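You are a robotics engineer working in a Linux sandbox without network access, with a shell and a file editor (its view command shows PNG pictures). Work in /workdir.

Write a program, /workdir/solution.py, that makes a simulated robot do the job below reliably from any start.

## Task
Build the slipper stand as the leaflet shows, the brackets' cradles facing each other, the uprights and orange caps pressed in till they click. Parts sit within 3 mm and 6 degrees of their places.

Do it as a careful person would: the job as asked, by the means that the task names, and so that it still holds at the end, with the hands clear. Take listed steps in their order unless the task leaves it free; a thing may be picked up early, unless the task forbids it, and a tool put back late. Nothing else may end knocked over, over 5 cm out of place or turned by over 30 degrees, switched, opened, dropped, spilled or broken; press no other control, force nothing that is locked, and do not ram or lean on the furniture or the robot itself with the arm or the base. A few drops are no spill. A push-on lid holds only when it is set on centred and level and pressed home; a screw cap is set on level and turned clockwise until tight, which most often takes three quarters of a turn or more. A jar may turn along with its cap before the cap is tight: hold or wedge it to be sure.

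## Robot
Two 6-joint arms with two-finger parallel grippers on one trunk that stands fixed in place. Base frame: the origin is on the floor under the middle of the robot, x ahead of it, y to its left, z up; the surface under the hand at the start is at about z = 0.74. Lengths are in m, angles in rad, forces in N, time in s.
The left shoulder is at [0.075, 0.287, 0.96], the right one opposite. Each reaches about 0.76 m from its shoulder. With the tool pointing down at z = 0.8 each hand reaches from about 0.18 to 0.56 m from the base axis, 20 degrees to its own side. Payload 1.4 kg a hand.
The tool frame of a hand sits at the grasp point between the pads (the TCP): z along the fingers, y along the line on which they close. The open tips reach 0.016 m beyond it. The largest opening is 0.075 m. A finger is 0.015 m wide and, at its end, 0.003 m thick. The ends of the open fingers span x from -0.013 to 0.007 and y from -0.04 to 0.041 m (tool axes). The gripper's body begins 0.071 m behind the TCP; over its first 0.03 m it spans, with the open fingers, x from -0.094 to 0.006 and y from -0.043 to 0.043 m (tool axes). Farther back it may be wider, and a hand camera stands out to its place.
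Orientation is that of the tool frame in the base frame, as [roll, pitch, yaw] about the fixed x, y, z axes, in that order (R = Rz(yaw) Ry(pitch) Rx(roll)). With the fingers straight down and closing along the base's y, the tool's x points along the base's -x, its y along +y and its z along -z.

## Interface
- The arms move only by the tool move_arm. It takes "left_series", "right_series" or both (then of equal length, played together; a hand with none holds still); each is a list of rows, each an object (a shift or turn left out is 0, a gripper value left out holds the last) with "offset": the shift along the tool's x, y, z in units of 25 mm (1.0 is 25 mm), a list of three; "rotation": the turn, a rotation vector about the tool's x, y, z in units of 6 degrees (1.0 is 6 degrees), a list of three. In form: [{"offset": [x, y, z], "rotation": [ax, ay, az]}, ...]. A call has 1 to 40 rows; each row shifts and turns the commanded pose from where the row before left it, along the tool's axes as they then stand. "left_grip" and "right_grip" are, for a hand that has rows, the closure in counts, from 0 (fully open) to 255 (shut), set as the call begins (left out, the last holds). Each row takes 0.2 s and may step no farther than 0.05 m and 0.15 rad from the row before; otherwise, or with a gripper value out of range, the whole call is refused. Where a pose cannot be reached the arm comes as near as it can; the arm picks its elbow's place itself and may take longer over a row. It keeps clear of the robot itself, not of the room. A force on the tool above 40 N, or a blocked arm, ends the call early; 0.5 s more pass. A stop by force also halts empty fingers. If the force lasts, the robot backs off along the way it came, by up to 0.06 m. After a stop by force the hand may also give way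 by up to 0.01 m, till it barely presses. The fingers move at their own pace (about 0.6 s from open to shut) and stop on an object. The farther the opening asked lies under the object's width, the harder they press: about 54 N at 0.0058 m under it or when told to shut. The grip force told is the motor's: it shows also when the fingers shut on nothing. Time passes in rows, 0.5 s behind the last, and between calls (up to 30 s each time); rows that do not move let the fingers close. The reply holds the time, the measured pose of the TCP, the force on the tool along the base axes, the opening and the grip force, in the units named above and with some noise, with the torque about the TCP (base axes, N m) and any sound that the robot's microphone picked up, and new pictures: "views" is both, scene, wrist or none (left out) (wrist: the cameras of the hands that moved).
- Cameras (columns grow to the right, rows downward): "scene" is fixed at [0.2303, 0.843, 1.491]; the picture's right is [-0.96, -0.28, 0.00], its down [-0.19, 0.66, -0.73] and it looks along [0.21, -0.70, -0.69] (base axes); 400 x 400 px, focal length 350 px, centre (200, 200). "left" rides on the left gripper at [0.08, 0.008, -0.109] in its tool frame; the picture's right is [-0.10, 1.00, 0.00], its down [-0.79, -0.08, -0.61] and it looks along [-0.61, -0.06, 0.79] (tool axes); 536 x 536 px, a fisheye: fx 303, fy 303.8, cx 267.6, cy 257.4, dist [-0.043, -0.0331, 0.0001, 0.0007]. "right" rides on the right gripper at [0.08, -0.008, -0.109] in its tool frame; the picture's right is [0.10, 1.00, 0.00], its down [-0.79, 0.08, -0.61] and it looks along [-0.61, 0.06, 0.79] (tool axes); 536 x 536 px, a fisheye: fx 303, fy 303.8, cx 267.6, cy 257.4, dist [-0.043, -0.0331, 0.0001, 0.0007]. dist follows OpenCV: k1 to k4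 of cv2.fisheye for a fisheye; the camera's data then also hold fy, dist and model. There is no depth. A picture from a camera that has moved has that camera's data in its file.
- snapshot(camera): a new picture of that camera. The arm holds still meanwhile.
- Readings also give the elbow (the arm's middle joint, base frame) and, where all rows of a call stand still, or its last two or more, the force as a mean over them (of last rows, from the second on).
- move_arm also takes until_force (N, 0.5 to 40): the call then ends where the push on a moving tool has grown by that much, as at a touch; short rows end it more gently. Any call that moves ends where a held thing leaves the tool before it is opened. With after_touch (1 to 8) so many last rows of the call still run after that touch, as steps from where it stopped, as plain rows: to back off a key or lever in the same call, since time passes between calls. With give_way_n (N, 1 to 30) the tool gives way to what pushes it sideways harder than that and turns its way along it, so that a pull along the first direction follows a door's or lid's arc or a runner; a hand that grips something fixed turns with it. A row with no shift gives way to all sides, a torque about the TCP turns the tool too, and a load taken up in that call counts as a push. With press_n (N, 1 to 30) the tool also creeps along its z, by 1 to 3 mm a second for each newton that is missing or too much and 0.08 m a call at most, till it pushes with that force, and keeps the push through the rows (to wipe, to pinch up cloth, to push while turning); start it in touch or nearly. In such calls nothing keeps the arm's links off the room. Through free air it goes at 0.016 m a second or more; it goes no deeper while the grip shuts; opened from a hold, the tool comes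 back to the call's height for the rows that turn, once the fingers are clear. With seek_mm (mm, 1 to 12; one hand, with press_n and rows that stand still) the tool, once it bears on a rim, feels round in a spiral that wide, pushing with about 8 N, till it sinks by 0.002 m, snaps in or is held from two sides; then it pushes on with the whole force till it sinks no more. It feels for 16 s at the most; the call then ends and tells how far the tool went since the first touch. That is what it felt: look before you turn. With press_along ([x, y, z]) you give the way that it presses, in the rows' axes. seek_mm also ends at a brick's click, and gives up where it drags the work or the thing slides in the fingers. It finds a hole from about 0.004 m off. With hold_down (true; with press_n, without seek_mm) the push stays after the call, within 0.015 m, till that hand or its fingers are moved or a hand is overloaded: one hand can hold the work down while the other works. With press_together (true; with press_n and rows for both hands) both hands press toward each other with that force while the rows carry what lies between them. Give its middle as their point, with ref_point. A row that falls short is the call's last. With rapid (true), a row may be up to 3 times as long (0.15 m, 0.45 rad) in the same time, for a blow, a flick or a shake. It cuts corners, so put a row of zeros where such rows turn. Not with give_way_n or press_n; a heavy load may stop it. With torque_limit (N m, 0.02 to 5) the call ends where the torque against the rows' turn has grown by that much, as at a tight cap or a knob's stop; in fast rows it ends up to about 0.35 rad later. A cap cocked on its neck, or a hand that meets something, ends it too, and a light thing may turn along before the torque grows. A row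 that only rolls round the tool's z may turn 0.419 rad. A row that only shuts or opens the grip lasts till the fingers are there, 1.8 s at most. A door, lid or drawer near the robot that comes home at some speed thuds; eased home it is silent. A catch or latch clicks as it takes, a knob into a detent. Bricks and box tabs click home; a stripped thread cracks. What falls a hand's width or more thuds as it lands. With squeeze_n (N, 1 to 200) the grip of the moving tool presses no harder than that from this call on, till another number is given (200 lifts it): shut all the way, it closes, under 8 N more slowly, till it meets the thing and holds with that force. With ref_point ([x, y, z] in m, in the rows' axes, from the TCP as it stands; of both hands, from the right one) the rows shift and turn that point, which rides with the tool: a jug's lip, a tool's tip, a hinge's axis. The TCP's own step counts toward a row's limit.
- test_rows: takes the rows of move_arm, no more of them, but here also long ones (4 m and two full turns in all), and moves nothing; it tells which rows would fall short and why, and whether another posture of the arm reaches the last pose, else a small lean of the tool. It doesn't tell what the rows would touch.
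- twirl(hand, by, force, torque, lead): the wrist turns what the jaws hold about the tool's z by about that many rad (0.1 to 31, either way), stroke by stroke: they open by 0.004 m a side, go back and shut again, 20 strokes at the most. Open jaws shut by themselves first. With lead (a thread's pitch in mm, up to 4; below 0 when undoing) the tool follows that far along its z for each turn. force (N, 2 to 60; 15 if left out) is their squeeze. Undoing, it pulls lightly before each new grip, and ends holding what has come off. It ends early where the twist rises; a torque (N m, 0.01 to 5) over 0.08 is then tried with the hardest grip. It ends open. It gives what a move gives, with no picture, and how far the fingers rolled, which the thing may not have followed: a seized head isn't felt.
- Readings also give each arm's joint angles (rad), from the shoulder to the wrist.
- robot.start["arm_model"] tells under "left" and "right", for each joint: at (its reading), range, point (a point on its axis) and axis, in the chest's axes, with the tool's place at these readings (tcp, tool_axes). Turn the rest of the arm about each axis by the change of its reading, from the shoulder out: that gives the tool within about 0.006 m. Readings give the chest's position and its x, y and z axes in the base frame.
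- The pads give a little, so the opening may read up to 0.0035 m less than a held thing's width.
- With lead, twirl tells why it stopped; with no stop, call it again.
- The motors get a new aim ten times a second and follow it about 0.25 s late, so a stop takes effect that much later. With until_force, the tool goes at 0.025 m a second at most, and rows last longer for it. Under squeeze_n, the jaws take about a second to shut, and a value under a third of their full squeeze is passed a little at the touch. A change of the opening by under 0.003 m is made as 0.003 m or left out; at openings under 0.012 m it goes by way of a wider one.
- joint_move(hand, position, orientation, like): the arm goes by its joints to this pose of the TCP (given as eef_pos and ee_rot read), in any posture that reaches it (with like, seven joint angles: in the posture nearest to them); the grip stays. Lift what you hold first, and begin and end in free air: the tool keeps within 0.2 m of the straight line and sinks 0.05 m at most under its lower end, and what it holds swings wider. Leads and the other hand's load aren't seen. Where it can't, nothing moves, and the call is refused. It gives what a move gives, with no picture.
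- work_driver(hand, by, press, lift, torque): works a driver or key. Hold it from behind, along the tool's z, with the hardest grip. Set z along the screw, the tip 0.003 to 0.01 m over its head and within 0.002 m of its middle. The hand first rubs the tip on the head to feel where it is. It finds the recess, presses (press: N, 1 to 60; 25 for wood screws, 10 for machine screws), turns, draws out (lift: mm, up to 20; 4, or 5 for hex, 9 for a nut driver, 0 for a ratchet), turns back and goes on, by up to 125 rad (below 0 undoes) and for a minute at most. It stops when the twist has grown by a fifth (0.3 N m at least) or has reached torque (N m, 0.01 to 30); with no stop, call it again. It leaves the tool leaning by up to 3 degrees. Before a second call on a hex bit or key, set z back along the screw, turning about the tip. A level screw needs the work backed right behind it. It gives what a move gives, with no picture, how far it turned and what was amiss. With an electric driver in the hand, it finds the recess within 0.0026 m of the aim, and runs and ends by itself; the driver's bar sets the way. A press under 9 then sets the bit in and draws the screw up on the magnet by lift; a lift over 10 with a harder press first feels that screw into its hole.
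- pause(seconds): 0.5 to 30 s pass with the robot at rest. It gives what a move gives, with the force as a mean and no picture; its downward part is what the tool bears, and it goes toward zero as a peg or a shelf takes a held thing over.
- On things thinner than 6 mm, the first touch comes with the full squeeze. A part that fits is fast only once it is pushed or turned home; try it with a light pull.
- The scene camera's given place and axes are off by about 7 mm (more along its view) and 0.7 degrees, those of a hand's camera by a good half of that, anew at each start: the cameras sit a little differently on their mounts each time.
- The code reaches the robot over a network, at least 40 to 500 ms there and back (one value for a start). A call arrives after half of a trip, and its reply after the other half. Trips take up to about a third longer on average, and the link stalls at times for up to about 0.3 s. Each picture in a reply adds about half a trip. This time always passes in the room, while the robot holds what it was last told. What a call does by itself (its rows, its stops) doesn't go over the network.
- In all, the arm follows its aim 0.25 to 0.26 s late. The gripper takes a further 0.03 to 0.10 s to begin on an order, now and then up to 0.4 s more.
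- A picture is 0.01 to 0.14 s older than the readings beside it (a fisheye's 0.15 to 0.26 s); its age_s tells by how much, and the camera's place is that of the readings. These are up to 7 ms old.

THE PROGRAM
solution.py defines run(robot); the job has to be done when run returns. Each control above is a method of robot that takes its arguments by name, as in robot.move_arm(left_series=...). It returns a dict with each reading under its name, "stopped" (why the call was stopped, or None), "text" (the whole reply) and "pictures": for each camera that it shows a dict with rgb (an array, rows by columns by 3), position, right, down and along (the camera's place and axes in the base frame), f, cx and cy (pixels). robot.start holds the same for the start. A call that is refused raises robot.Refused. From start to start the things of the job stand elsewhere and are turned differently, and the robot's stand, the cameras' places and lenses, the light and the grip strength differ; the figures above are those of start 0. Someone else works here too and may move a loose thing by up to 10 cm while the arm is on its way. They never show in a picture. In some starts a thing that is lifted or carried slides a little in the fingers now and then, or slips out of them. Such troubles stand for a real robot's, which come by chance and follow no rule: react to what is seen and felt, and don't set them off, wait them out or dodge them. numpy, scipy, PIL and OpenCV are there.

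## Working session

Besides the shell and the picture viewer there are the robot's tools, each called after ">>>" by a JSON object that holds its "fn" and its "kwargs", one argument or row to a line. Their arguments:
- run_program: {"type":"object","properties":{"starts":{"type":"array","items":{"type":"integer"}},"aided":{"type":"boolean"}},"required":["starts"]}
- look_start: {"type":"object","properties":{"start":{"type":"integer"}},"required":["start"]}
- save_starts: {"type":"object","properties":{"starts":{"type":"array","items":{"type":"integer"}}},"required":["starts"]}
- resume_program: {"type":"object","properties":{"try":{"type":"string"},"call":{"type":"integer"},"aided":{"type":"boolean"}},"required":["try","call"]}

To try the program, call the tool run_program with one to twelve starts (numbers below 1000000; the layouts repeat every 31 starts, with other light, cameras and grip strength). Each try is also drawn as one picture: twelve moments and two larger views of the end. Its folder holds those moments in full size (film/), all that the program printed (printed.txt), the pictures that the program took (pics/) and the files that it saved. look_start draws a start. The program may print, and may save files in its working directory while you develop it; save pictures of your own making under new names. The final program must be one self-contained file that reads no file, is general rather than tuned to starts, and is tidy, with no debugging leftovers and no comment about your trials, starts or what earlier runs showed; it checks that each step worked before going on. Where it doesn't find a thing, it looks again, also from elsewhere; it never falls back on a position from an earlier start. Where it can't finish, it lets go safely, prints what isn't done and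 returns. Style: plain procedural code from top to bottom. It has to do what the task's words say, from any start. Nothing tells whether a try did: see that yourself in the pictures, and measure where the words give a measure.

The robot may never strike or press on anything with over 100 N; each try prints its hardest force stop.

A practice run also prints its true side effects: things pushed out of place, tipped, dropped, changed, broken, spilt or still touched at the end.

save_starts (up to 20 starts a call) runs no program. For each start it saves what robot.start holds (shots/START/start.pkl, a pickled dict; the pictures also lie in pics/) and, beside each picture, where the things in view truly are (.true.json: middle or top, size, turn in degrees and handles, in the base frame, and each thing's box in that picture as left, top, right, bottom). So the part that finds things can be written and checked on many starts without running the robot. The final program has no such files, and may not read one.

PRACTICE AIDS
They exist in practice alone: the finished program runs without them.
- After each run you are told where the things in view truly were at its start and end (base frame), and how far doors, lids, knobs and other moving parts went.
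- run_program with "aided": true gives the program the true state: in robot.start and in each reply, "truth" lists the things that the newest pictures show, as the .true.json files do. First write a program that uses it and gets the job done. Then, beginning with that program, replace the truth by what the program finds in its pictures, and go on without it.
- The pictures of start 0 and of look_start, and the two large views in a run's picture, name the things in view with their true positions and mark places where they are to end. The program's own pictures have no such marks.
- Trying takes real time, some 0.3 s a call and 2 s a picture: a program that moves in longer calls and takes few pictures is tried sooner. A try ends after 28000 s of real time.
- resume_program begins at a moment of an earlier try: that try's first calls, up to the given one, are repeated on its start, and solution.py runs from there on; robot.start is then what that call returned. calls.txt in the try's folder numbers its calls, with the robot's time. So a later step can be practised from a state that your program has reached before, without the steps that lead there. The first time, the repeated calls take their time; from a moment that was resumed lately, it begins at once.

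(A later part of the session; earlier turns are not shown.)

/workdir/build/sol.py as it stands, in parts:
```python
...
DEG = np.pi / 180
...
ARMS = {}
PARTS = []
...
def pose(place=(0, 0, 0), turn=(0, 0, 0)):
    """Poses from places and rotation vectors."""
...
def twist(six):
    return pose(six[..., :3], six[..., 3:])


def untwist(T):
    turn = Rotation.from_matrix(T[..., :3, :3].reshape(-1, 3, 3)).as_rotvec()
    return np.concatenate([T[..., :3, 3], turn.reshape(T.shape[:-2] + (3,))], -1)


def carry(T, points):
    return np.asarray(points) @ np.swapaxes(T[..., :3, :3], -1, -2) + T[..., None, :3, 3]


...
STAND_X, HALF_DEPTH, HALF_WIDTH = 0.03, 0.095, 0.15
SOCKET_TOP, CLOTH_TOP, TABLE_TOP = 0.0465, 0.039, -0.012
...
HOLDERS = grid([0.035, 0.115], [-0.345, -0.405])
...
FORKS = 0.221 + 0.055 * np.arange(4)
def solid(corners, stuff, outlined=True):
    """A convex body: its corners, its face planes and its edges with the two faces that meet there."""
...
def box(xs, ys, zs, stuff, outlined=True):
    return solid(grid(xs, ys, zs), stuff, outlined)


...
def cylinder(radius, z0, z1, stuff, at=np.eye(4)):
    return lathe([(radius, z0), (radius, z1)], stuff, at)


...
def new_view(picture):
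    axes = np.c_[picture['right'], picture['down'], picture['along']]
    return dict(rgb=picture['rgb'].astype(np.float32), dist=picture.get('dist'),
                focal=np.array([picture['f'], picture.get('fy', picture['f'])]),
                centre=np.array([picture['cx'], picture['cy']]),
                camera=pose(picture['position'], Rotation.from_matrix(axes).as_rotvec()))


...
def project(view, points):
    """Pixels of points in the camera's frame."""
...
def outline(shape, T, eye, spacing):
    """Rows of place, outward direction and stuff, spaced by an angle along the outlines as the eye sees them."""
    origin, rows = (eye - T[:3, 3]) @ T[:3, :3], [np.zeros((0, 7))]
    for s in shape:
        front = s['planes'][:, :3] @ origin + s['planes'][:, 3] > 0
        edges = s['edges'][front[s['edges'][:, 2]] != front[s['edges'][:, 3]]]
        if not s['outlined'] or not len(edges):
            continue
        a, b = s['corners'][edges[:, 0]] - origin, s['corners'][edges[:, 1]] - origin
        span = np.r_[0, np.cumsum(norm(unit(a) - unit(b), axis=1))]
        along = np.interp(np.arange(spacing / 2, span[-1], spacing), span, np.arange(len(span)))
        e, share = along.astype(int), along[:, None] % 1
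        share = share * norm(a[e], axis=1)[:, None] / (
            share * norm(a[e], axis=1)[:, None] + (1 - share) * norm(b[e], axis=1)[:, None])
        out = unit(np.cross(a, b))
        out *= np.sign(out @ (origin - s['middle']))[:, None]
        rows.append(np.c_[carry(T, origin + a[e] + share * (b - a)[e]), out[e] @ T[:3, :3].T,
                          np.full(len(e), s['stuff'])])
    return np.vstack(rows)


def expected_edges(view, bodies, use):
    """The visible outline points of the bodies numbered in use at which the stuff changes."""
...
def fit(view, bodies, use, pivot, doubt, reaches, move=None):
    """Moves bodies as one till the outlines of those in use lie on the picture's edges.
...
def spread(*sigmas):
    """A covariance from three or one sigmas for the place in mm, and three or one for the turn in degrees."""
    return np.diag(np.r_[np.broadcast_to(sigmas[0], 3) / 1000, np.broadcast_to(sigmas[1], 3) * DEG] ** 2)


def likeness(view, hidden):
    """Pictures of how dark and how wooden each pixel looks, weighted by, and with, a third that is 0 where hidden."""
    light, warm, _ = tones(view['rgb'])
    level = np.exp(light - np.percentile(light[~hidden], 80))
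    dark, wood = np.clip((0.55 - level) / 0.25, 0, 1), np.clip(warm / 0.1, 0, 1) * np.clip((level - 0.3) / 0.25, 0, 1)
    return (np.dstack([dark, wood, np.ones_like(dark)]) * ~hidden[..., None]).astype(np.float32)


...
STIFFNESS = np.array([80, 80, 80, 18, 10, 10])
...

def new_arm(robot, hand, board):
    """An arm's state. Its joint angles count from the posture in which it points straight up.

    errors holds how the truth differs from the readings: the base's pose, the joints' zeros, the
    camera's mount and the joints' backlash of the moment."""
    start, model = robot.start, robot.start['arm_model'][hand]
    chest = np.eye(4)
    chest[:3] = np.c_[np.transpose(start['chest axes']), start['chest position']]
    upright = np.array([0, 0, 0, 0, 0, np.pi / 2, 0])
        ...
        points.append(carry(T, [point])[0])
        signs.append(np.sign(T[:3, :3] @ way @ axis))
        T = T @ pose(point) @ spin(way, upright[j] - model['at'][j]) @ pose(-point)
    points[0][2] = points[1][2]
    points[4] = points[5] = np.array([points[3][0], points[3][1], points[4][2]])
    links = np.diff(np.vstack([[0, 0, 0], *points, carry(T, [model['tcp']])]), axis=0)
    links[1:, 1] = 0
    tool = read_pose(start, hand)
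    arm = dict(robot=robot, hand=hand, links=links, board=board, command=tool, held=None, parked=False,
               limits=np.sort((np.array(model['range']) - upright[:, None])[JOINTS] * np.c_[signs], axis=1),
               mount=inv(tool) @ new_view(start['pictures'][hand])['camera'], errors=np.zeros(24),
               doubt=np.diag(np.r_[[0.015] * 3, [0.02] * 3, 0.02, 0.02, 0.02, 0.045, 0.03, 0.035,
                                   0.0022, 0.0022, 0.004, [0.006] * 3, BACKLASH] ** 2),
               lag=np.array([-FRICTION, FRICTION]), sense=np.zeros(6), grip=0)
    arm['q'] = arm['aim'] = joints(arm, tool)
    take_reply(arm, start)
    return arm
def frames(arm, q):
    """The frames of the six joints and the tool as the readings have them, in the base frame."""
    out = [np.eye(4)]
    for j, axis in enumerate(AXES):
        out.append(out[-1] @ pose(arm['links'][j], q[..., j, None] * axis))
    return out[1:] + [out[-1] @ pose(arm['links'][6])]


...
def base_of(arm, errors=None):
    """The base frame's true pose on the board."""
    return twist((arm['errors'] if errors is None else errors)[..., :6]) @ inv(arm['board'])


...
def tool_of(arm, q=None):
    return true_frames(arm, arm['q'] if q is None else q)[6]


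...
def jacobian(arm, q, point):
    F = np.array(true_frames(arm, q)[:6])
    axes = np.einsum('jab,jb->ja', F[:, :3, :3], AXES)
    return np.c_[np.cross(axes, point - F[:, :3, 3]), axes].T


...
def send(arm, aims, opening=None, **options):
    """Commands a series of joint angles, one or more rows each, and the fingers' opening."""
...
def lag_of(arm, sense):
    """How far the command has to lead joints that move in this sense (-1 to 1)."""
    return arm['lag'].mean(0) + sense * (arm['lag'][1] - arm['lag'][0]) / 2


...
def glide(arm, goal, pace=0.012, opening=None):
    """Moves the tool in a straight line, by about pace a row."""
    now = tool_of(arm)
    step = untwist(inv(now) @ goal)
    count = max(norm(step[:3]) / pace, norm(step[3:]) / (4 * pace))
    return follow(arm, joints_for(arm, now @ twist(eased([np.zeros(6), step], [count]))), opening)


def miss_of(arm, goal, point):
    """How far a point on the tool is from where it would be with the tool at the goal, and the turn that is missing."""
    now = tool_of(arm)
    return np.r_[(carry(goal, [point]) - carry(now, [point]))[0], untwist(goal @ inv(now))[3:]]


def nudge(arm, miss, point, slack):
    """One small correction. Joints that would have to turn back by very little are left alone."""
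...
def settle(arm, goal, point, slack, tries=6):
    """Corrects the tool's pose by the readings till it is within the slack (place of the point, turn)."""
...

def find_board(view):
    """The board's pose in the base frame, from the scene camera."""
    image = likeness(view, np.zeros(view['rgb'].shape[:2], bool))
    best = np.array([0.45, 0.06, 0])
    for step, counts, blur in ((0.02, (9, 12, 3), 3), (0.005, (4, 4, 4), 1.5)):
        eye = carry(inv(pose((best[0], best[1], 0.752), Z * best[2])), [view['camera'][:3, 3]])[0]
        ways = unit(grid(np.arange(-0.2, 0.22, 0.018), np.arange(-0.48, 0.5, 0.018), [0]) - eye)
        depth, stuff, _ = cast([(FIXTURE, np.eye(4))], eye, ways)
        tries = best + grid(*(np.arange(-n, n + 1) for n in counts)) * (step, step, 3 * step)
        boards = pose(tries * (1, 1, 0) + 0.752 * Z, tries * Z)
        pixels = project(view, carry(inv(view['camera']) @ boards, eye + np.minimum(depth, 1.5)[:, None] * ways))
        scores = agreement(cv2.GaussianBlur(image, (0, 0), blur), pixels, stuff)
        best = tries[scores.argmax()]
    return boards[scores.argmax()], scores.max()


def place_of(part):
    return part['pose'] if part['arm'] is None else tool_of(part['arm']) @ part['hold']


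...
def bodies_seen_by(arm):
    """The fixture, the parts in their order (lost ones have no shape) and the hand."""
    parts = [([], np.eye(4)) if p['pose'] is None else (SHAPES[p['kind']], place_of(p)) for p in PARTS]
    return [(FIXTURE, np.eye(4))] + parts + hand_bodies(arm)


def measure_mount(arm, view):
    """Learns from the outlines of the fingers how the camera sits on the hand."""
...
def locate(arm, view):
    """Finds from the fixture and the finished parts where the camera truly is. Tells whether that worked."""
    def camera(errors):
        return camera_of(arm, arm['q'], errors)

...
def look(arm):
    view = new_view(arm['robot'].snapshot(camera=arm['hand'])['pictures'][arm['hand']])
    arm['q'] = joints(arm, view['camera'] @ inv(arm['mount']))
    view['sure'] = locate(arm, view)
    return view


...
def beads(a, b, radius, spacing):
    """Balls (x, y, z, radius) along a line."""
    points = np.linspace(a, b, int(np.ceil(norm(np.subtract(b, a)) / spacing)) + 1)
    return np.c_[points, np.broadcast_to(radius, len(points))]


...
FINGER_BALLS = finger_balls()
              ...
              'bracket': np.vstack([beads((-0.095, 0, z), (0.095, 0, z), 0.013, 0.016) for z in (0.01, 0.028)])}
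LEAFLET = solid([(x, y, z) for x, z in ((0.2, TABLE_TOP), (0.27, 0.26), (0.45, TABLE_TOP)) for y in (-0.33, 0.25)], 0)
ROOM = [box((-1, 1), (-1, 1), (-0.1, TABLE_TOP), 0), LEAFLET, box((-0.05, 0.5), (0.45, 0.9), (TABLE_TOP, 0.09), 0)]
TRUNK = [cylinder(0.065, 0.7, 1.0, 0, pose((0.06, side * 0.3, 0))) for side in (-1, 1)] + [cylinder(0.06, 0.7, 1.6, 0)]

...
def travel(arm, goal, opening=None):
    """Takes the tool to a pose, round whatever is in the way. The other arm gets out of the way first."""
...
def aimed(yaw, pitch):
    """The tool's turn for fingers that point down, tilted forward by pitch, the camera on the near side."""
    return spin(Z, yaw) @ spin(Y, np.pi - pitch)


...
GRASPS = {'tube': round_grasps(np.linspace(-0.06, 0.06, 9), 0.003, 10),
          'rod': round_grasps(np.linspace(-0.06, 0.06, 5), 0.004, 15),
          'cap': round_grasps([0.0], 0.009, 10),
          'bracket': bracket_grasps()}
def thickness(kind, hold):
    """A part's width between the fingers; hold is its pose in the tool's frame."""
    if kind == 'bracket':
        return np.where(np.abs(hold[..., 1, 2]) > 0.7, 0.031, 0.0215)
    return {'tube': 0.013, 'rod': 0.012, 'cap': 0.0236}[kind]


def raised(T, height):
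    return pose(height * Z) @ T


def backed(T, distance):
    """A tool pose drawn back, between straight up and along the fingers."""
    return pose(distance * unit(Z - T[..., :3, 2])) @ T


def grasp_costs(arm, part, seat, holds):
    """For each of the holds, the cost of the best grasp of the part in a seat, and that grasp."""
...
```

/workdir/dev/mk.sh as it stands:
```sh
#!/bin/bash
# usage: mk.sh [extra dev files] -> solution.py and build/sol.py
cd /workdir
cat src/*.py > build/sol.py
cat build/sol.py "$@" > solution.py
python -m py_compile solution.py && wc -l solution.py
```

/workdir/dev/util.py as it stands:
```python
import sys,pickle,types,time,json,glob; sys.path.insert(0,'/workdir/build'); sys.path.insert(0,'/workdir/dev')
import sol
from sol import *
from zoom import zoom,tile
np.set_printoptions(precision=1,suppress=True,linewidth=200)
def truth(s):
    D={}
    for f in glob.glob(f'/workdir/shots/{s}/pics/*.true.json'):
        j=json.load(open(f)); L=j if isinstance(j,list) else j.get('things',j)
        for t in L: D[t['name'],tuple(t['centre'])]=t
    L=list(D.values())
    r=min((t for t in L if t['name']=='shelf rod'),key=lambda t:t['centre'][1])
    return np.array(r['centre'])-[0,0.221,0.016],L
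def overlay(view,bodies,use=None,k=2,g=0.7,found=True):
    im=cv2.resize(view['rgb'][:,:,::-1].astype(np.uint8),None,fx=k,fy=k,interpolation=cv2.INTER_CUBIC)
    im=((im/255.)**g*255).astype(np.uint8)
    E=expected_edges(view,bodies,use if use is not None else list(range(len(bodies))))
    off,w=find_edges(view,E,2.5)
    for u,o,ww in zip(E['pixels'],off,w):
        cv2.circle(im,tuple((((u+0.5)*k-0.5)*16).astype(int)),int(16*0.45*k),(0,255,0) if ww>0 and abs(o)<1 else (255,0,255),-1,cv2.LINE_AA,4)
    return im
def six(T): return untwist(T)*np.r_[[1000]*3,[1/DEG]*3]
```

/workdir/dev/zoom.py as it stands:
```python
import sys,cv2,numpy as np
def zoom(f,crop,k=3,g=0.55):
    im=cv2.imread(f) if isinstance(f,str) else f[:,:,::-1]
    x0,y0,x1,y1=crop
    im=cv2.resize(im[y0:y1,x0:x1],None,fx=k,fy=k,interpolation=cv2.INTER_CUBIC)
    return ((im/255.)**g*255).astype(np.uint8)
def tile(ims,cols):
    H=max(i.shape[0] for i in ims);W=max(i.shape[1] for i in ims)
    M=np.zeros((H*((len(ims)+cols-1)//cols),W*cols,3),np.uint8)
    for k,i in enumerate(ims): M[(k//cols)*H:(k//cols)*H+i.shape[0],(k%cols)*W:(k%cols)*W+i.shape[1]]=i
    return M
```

```bash
cd /workdir/src
python - <<'E'
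s=open('6_plan.py').read()
s=s.replace("""LEAFLET = solid([(x, y, z) for x, z in ((0.2, TABLE_TOP), (0.27, 0.26), (0.45, TABLE_TOP)) for y in (-0.33, 0.25)], 0)""",
"""LEAFLET = solid([(x, y, z) for x, z in ((0.2, TABLE_TOP), (0.33, 0.26), (0.45, TABLE_TOP)) for y in (-0.33, 0.33)], 0)""")
s=s.replace("""TRUNK = [cylinder(0.065, 0.7, 1.0, 0, pose((0.06, side * 0.3, 0))) for side in (-1, 1)] + [cylinder(0.06, 0.7, 1.6, 0)]""",
"""TRUNK = [box((-0.18, 0.178), (-0.44, 0.44), (0.83, 0.9), 0), cylinder(0.05, 0.9, 1.6, 0),
         cylinder(0.065, 0.9, 1.0, 0, pose((0.065, 0.3, 0))), cylinder(0.065, 0.9, 1.0, 0, pose((0.065, -0.3, 0)))]""")
s=s.replace("""    return np.vstack(rows)


FINGER_BALLS""","""    return np.vstack(rows + [beads((-0.082, 0.011, -0.068), (-0.005, 0.011, -0.068), 0.014, 0.016)])


FINGER_BALLS""")
open('6_plan.py','w').write(s)
s=open('5_look.py').read()
s=s.replace('''def find_board(view):
    """The board's pose in the base frame, from the scene camera."""
    image = likeness(view, np.zeros(view['rgb'].shape[:2], bool))
''','''def find_board(view):
    """The board's pose in the base frame, from the scene camera."""
    hidden = np.zeros(view['rgb'].shape[:2], np.uint8)
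    for arm in ARMS.values():
        F = frames(arm, arm['q'])
        line = [F[1][:3, 3], F[2][:3, 3], F[3][:3, 3], F[4][:3, 3], F[6][:3, 3] - 0.03 * F[6][:3, 2]]
        for point in carry(inv(view['camera']), np.vstack([np.linspace(a, b, 8) for a, b in zip(line, line[1:])])):
            if point[2] > 0.1:
                cv2.circle(hidden, project(view, point).astype(int).tolist(), int(0.065 * view['focal'][0] / point[2]), 1, -1)
    image = likeness(view, hidden > 0)
''')
open('5_look.py','w').write(s)
s=open('4_arm.py').read()
s=s.replace("def new_arm(robot, hand, board):","def new_arm(robot, hand):").replace("board=board,","board=np.eye(4),")
open('4_arm.py','w').write(s)
E
cd ..; cat src/*.py > build/sol.py; cat > dev/u2.py <<'E'
from util import *
for s in range(31):
    st=pickle.load(open(f'/workdir/shots/{s}/start.pkl','rb')); robot=types.SimpleNamespace(start=st); b,L=truth(s)
    for h in ('left','right'): ARMS[h]=new_arm(robot,h)
    t=time.time(); B,sc=find_board(new_view(st['pictures']['scene'])); out=f'{s} {six(inv(pose(b))@B)[[0,1,5]]} {sc:.2f} {time.time()-t:.1f}s'
    for h in ('left','right'):
        a=ARMS[h]; a['board']=B; v=new_view(st['pictures'][h]); t=time.time(); n=measure_mount(a,v); ok=locate(a,v)
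        out+=f' | {n:.0f} {ok} {v["match"][0]} {v["match"][1]:.2f}'
    print(out)
E
cd dev; python u2.py
```

```text
0 [ 5. -5.  0.] 0.84 1.0s | 95 True 531 0.85 | 107 True 399 0.54
1 [ 5. -0.  0.] 0.68 0.9s | 118 True 319 0.78 | 102 True 340 0.52
2 [ 5. 10.  0.] 0.73 0.9s | 107 True 317 0.87 | 121 True 386 0.57
3 [ 5. 15.  0.] 0.78 0.9s | 118 True 249 0.56 | 96 True 420 0.67
4 [-10.  -5.   0.] 0.84 0.9s | 110 True 215 0.77 | 117 True 264 0.71
5 [-10.  -15.    0.9] 0.77 1.0s | 112 True 263 0.60 | 140 True 278 0.64
6 [-10. -10.   0.] 0.87 0.8s | 129 True 505 0.73 | 121 True 220 0.68
7 [-15.  -25.    0.9] 0.67 0.8s | 123 True 300 0.78 | 112 True 391 0.74
8 [ 0. -5.  0.] 0.80 0.9s | 117 True 480 0.91 | 128 True 467 0.67
9 [10.  20.   4.3] 0.68 0.9s | 93 True 497 0.91 | 118 True 477 0.70
10 [  0.  -50.   -0.9] 0.67 0.9s | 105 True 334 0.74 | 131 False 262 0.35
11 [-15.   0.   0.] 0.69 1.0s | 107 True 522 0.74 | 91 True 381 0.69
12 [  0.  -15.    2.6] 0.66 0.9s | 105 True 274 0.86 | 104 True 384 0.65
13 [ 5. -0.  0.] 0.87 0.9s | 110 True 281 0.69 | 126 True 219 0.74
14 [-20. -45.   0.] 0.66 0.9s | 109 True 259 0.64 | 127 True 225 0.75
15 [ 20.  -85.   -2.6] 0.35 0.8s | 111 False 335 0.34 | 127 True 268 0.69
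16 [-10.  -5.   0.] 0.63 0.7s | 134 True 381 0.93 | 120 True 358 0.63
17 [-10.  -0.   0.] 0.84 0.8s | 104 True 415 0.92 | 123 True 384 0.58
18 [10.  15.  -1.7] 0.69 0.8s | 104 True 241 0.65 | 121 True 180 0.69
19 [-15.    5.    0.9] 0.83 0.8s | 70 True 474 0.91 | 122 True 486 0.68
20 [  0. -50.   0.] 0.74 0.8s | 103 True 267 0.70 | 138 True 437 0.64
21 [10. 15.  0.] 0.65 0.8s | 69 True 495 0.88 | 101 True 399 0.54
22 [20.  5.  0.] 0.88 0.8s | 114 True 224 0.67 | 121 True 196 0.71
23 [  0. -10.   0.] 0.56 0.8s | 102 True 284 0.62 | 124 True 253 0.64
24 [-5. -5.  0.] 0.50 0.9s | 121 True 301 0.72 | 116 True 423 0.70
25 [  5.  -10.   -0.9] 0.77 0.8s | 125 True 473 0.93 | 106 True 480 0.69
26 [ 15. -15.   0.] 0.84 0.8s | 98 True 459 0.73 | 119 True 263 0.69
27 [  0. -20.   0.] 0.68 0.8s | 119 True 605 0.93 | 96 True 517 0.74
28 [-30.  -0.   0.] 0.87 0.8s | 109 True 230 0.63 | 118 True 199 0.74
29 [25.  10.   0.9] 0.58 0.7s | 131 True 327 0.70 | 128 False 239 0.21
30 [-5.  20.   0.9] 0.89 0.8s | 93 True 431 0.74 | 112 True 286 0.66
```

```bash
cd /workdir; df -h . | tail -1; head -5 runs/005_start11/calls.txt | cut -c1-200
cat > dev/dbg.py <<'E'


# ================================================================ DEV ONLY
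import copy, pickle, time, functools, traceback
np.set_printoptions(precision=1, suppress=True, linewidth=220)
DBG = dict(n=0, t=0.0, looks=[], calls=[], checks={})
def six(T): return untwist(T) * np.r_[[1000] * 3, [1 / DEG] * 3]
def mm(v): return np.asarray(v) * np.r_[[1000] * 3, [1 / DEG] * 3][:len(v)]
def say(*a): print('[%d %.0fs]' % (DBG['n'], DBG['t']), *a)
def snapshot_state():
    robots = {h: a.pop('robot') for h, a in ARMS.items()}
    extra = {k: globals()[k] for k in ('SEATS', 'VIEWS', 'HOME') if k in globals() and k != 'VIEWS'}
    s = pickle.dumps((ARMS, PARTS, extra))
    for h, r in robots.items(): ARMS[h]['robot'] = r
    return s
def restore_state(s, robot):
    a, p, extra = pickle.loads(s)
    ARMS.clear(); ARMS.update(a); PARTS[:] = p
    for k, v in extra.items():
        g = globals()[k]; g.clear(); (g.update if isinstance(g, dict) else g.extend)(v)
    for arm in ARMS.values(): arm['robot'] = robot
def checkpoint(name):
    DBG['checks'][name] = (DBG['n'], snapshot_state()); say('CHECKPOINT', name)
class Proxy:
    def __init__(s, r): s.r = r; s.start = r.start; s.Refused = r.Refused
    def __getattr__(s, name):
        def call(**k):
            rep = getattr(s.r, name)(**k); DBG['n'] += 1; DBG['t'] = rep.get('time_s', DBG['t'])
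            DBG['calls'].append((DBG['n'], name, {a: b for a, b in rep.items() if a not in ('pictures',)},
                                 {h: (a['aim'].copy(), a['sense'].copy()) for h, a in ARMS.items()}))
            if 'truth' in rep: DBG['truth'] = rep['truth']
            tail = [l for l in rep['text'].split('\n') if l and not l.startswith(('left_', 'right_', 'time_s', 'chest', 'left joints', 'right joints'))]
            if name != 'snapshot' and tail: say('TEXT', name, ' / '.join(tail)[:300])
            return rep
        return call
def wrap(name):
    def deco(f):
        old = globals()[name]; globals()[name] = functools.partial(f, old); return f
    return deco
@wrap('locate')
def _locate(old, arm, view):
    DBG['looks'].append((DBG['n'], arm['hand'], snapshot_state()))
    before = tool_of(arm); ok = old(arm, view)
    say('look', arm['hand'], ok, '%d %.2f' % view['match'], 'jump', mm(miss_of(arm, before, np.zeros(3))))
    return ok
def dump():
    pickle.dump(DBG, open('dbg.pkl', 'wb'))
def truth_of(name):
    b = DBG.get('board')
    return [(mm(np.array(t['centre']) - b), t['yaw'], t['tilt']) for t in DBG.get('truth', []) if name in t['name']]
E
cat > dev/x1.py <<'E'
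def refit(arm, view, part, doubt, reaches=(7, 4, 2.5, 2.5)):
    k = 1 + [p is part for p in PARTS].index(True)
    T = place_of(part)
    pivot = pose(T[:3, 3]) if part['arm'] is None else tool_of(arm)
    shift, after, count, share = fit(view, bodies_seen_by(arm), [k], pivot, doubt, reaches)
    T = pivot @ twist(shift) @ inv(pivot) @ T
    say('refit', part['kind'], 'held' if part['arm'] else '', count, '%.2f' % share, mm(shift), '+-', mm(np.sqrt(np.diag(after))))
    if share > 0.5:
        if part['arm'] is None: part['pose'] = T
        else: part['hold'] = inv(pivot) @ T
    return share > 0.5
@wrap('nudge')
def _nudge(old, arm, miss, point, slack):
    a0, q0 = arm['aim'].copy(), arm['q'].copy(); r = old(arm, miss, point, slack)
    say('  nudge', mm(miss), 'daim', ((arm['aim'] - a0) * 1000).round().astype(int), 'dq', ((arm['q'] - q0) * 1000).round().astype(int), 'F', arm['force'])
    return r
def start_up(robot):
    for h in ('left', 'right'): ARMS[h] = new_arm(robot, h)
    board, _ = find_board(new_view(robot.start['pictures']['scene']))
    for x, y in HOLDERS: PARTS.append(dict(kind='tube', pose=pose((x, y, 0.075)), arm=None, done=False))
    PARTS.append(dict(kind='bracket', pose=pose((0.035, -0.215, 0)), arm=None, done=False))
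    PARTS.append(dict(kind='bracket', pose=pose((0.035, -0.275, 0), Z * np.pi), arm=None, done=False))
    for y in FORKS: PARTS.append(dict(kind='rod', pose=pose((0, y, 0.016), Y * np.pi / 2), arm=None, done=False))
    DBG['truth'] = robot.start['truth']
    rod = min((t for t in DBG['truth'] if 'rod' in t['name']), key=lambda t: t['centre'][1])
    DBG['board'] = np.array(rod['centre']) - (0, 0.221, 0.016)
    for c, _, _ in truth_of('cap'): PARTS.append(dict(kind='cap', pose=pose(c / 1000 * (1, 1, 0) + 0.0155 * Z), arm=None, done=False))
    for h, arm in ARMS.items():
        arm['board'] = board; v = new_view(robot.start['pictures'][h]); measure_mount(arm, v); locate(arm, v)
    for h, side in (('left', 1), ('right', -1)):
        arm = ARMS[h]
        for y, pitch, yaw, op in ((0.28, 20, 0, 0.075), (0.12, 35, -25, 0.03)):
            p = carry(base_of(arm), [(0.40, 0, 0)])[0] * X + (0, side * y, 0.22)
            say('travel', travel(arm, pose(p) @ aimed(side * yaw * DEG, pitch * DEG), op))
            v = look(arm); say('mount', measure_mount(arm, v), arm['errors'][12:18] * 1000)
        say('errors', arm['errors'] * 1000, 'lag', arm['lag'] * 1000)
def choose(arm, part, seat):
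    n = len(GRASPS[part['kind']]); T = part['pose']
    here = dict(pose=T, depth=0.02, focus=carry(T, [seat['tip']])[0] if part['kind'] == 'tube' else T[:3, 3])
    t = time.time(); cb, gb = grasp_costs(arm, part, seat, np.arange(n)); ok = np.flatnonzero(np.isfinite(cb))
    if not len(ok): return np.inf, None, None
    ca, ga = grasp_costs(arm, part, here, ok); k = (ca + cb[ok]).argmin()
    say('choose %.1f %.1f %.1fs' % (ca[k], cb[ok][k], time.time() - t), six(ga[k]))
    return (ca + cb[ok])[k], ga[k], gb[ok][k]
SLACK = np.r_[0.0006, 0.0006, 0.001, 1 * DEG, 1 * DEG, 2 * DEG]
def pick(arm, part, grasp, rise):
    w = float(thickness(part['kind'], inv(grasp)))
    say('travel', travel(arm, backed(part['pose'] @ grasp, 0.05), w + 0.016), mm(miss_of(arm, backed(part['pose'] @ grasp, 0.05), np.zeros(3))))
    flat = spread((3, 3, 0.3), (0.3, 0.3, 2 if part['kind'] in ('bracket', 'rod') else 0.01))
    refit(arm, look(arm), part, flat)
    glide(arm, backed(part['pose'] @ grasp, 0.02)); say('glide', mm(miss_of(arm, backed(part['pose'] @ grasp, 0.02), np.zeros(3))))
    refit(arm, look(arm), part, flat)
    goal = part['pose'] @ grasp
    settle(arm, backed(goal, 0.008), np.zeros(3), 2 * SLACK); settle(arm, goal, np.zeros(3), SLACK * 1.5)
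    say('at grasp', mm(miss_of(arm, goal, np.zeros(3))))
    send(arm, [arm['aim']] * 3, 0)
    hold = inv(tool_of(arm)) @ part['pose']; say('closed', arm['width'], mm(miss_of(arm, goal, np.zeros(3))), arm['force'])
    e = untwist(hold @ grasp); e[[1, 3, 5]] = 0
    part.update(arm=arm, hold=twist(e) @ inv(grasp)); arm['held'] = part
    glide(arm, raised(tool_of(arm), rise + 0.015), 0.008); say('lifted', arm['width'], arm['force'])
    refit(arm, look(arm), part, spread((1.5, 0.4, 1.5), (0.7, 2, 0.7)))
def push(arm, force, point):
    J = jacobian(arm, arm['q'], point); tau = J[:3].T @ force
    sense = np.clip(tau / STIFFNESS / 0.01, -1, 1); arm['sense'] = sense
    return send(arm, np.linspace(arm['aim'], arm['q'] + tau / STIFFNESS + lag_of(arm, sense), 3)[1:])
def insert(arm, part, seat, target, slack=SLACK):
    goal = lambda h: raised(target, seat['depth'] + h) @ inv(part['hold'])
    tip = lambda: carry(part['hold'], [seat['tip']])[0]
    say('travel', travel(arm, goal(0.018)), mm(miss_of(arm, goal(0.018), tip())), arm['width'])
    refit(arm, look(arm), part, spread((1.5, 0.4, 1.5), (0.7, 2, 0.7)))
    settle(arm, goal(0.009), tip(), 2 * slack)
    refit(arm, look(arm), part, spread((1.5, 0.4, 1.5), (0.7, 2, 0.7)))
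    settle(arm, goal(0.003), tip(), slack)
    for h in np.arange(-0.001, -seat['depth'] - 0.003, -0.004):
        m = miss_of(arm, goal(h), tip()); m[2] = max(m[2], -0.005)
        nudge(arm, m, tip(), slack); m = miss_of(arm, goal(0), tip()); say('depth %.1f' % (m[2] * 1000), mm(m))
        if arm['force'][2] > 9: break
    return goal, tip
def release(arm, part):
    part.update(pose=place_of(part), arm=None); arm['held'] = None
    arm['sense'][:] = 0; send(arm, np.linspace(arm['aim'], arm['q'] + lag_of(arm, 0), 3)[1:]); say('relaxed', arm['force'])
    send(arm, [arm['aim']] * 2, arm['width'] + 0.016)
    glide(arm, backed(tool_of(arm), 0.05))
    refit(arm, look(arm), part, spread((2, 2, 4), (1, 1, 0.5)))
def socket(x, y, depth=0.03):
    T = pose((STAND_X + x * HALF_DEPTH, y * HALF_WIDTH, SOCKET_TOP - depth + 0.075))
    return dict(pose=T, depth=depth, tip=-0.075 * Z, focus=T[:3, 3] - 0.075 * Z)
def do_tube(arm, part, seat, press=True):
    c, ga, gb = choose(arm, part, seat)
    pick(arm, part, ga, 0.03 if part['pose'][2, 3] > 0.08 else 0.02)
    goal, tip = insert(arm, part, seat, seat['pose'] @ gb @ inv(ga))
    for f in (6, 10, 14, 18, 22, 26, 30) * press:
        push(arm, -f * Z, carry(tool_of(arm), [tip()])[0]); say('push', f, mm(miss_of(arm, goal(0), tip())), arm['force'])
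        if 'click' in arm['text']: break
    refit(arm, look(arm), part, spread((2, 0.4, 2), (0.7, 2, 0.7)))
    release(arm, part); part['done'] = press
    say('tube at', six(part['pose']), truth_of('tube'))
def run(robot):
    robot = Proxy(robot)
    try:
        start_up(robot); checkpoint('up')
        R, L = ARMS['right'], ARMS['left']
        do_tube(R, PARTS[0], socket(-1, -1), False); checkpoint('t0')
        do_tube(L, PARTS[0], socket(1, 1)); checkpoint('t1')
        do_tube(R, PARTS[1], socket(1, -1)); checkpoint('t2')
    except Exception: traceback.print_exc(); print(traceback.format_exc())
    dump()
E
dev/mk.sh dev/dbg.py dev/x1.py
```

```text
/dev/vda        252G  1.6G   80G   2% /
1 1.6 s move_arm
2 1.6 s snapshot
3 3.4 s move_arm
4 3.5 s snapshot
5 5.2 s move_arm
1010 solution.py
```

>>> {"fn": "run_program", "kwargs": {
  "starts": [1],
  "aided": true
}}

```text
start 1: the program ran to its end; ended at 187 s after 127 calls; force stops 1, the hardest at 45 N; side effects: none; picture: runs/007_start1/film.png
truly, at the start (base frame, m): side bracket middle [0.455, -0.155, 0.772], turned -90.0 degrees; side bracket middle [0.455, -0.214, 0.772], turned 90.0 degrees; shelf rod middle [0.42, 0.281, 0.768], turned 0.0 degrees; shelf rod middle [0.42, 0.336, 0.768], turned 0.0 degrees; shelf rod middle [0.42, 0.391, 0.768], turned 0.0 degrees; shelf rod middle [0.42, 0.446, 0.768], turned 0.0 degrees; upright tube middle [0.455, -0.285, 0.827], turned -90.0 degrees; upright tube middle [0.455, -0.345, 0.827], turned -90.0 degrees; upright tube middle [0.535, -0.285, 0.827], turned -90.0 degrees; upright tube middle [0.535, -0.345, 0.827], turned -90.0 degrees; corner cap middle [0.317, -0.186, 0.764], turned 38.0 degrees; corner cap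 middle [0.404, -0.314, 0.764], turned -165.0 degrees; corner cap middle [0.332, -0.363, 0.764], turned 177.0 degrees; corner cap middle [0.316, -0.293, 0.764], turned 69.0 degrees; slipper stand bottom middle [0.45, 0.06, 0.775], turned -90.0 degrees; slipper stand board middle [0.42, 0.06, 0.755], turned -90.0 degrees
truly, at the end (base frame, m): side bracket middle [0.455, -0.155, 0.772], turned -90.0 degrees; side bracket middle [0.455, -0.214, 0.772], turned 90.0 degrees; shelf rod middle [0.42, 0.281, 0.768], turned 0.0 degrees; shelf rod middle [0.42, 0.336, 0.768], turned 0.0 degrees; shelf rod middle [0.42, 0.391, 0.768], turned 0.0 degrees; shelf rod middle [0.42, 0.446, 0.768], turned 0.0 degrees; upright tube middle [0.634, -0.049, 0.841], turned -59.0 degrees; upright tube middle [0.535, -0.285, 0.827], turned -90.0 degrees; upright tube middle [0.535, -0.345, 0.827], turned -90.0 degrees; corner cap middle [0.308, -0.203, 0.764], turned -36.0 degrees; corner cap middle [0.404, -0.314, 0.764], turned -165.0 degrees; corner cap middle [0.332, -0.363, 0.764], turned 177.0 degrees; corner cap middle [0.316, -0.293, 0.764], turned 69.0 degrees
: 1, the hardest at 45 N
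[113 171s]   nudge [ 1.2  0.4 -1.9  0.1  0.2  0.5] daim [ 0  5  0 -7  0  0] dq [ 0  4  0 -5  0  0] F [-0.3  0.4  1.5]
[113 171s] depth 20.8 [ 0.7 -0.1 20.8  0.1  0.2  0.5]
[114 172s] TEXT move_arm stops so far: 1, the hardest at 45 N
[114 172s]   nudge [ 0.7 -0.1 -4.2  0.1  0.2  0.5] daim [ 0 10  0 -8 38  0] dq [ 0  1  1 -4  5  1] F [-1.6 -1.2  4.8]
[114 172s] depth 21.2 [-0.5  0.7 21.2  0.3  0.4  0.7]
[115 172s] TEXT move_arm stops so far: 1, the hardest at 45 N
[115 172s]   nudge [-0.5  0.7 -5.   0.3  0.4  0.7] daim [  0  11  28  -7 -32   0] dq [  0   1   6 -14  -1   4] F [-2.  -0.9  9.8]
[115 172s] depth 21.9 [-1.8 -0.6 21.9 -0.1  0.7  0.8]
[116 174s] TEXT move_arm stops so far: 1, the hardest at 45 N
[116 174s] push 6 [-2.5  0.3 23.2 -0.2  1.1  1.1] [ 0.6 -0.7 12.9]
[117 175s] TEXT move_arm stops so far: 1, the hardest at 45 N
[117 175s] push 10 [-3.1  1.3 24.4 -0.4  1.6  1.5] [-0.2 -1.4 19. ]
[118 176s] TEXT move_arm heard: snap / stops so far: 1, the hardest at 45 N
[118 176s] push 14 [-1.   2.2 28.9 -0.3  1.6  1.7] [-3.2 -0.7 21.2]
[119 177s] TEXT move_arm stops so far: 1, the hardest at 45 N
[119 177s] push 18 [ 0.6  2.2 32.2 -0.5  1.8  1.8] [-4.7  0.2 24.7]
[120 178s] TEXT move_arm stops so far: 1, the hardest at 45 N
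[120 178s] push 22 [-0.5  1.9 37.  -1.   2.6  2. ] [-4.  -0.1 28.8]
[121 179s] TEXT move_arm stops so far: 1, the hardest at 45 N
[121 179s] push 26 [-5.9  0.  38.7 -1.9  4.   2.6] [-4.  -3.1 33.3]
[122 180s] TEXT move_arm stops so far: 2, the hardest at 45 N / stopped in row 2 (right hand): the arm was blocked; the commanded pose is now the measured one
[122 180s] push 30 [-22.5  -7.4  23.6  -4.9   8.4   3.9] [-1.6 -0.7  2.7]
[123 180s] look right False 255 0.28 jump [0. 0. 0. 0. 0. 0.]
[123 180s] refit tube held 82 0.26 [-0.1  0.1  0.  -0.4  0.1  0.3] +- [2.  0.2 2.  0.5 2.  0.6]
[124 182s] TEXT move_arm stops so far: 2, the hardest at 45 N
[124 182s] relaxed [ 4.3  1.8 -1.3]
[125 184s] TEXT move_arm heard: thud / stops so far: 2, the hardest at 45 N
[126 187s] TEXT move_arm stops so far: 2, the hardest at 45 N
[127 187s] look right False 0 0.00 jump [ 0.  0.  0. -0.  0. -0.]
[127 187s] refit tube  0 0.00 [0. 0. 0. 0. 0. 0.] +- [2.  2.  4.  1.  1.  0.5]
[127 187s] tube at [ 137.9 -147.3  100.8    2.   -10.3   36.2] [(array([-268., -190., -700.]), -12.0, 90), (array([ 214., -109.,   89.]), -59.0, 4), (array([ 115., -345.,   75.]), -90.0, 0), (array([ 115., -405.,   75.]), -90.0, 0)]
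[127 187s] CHECKPOINT t2
```

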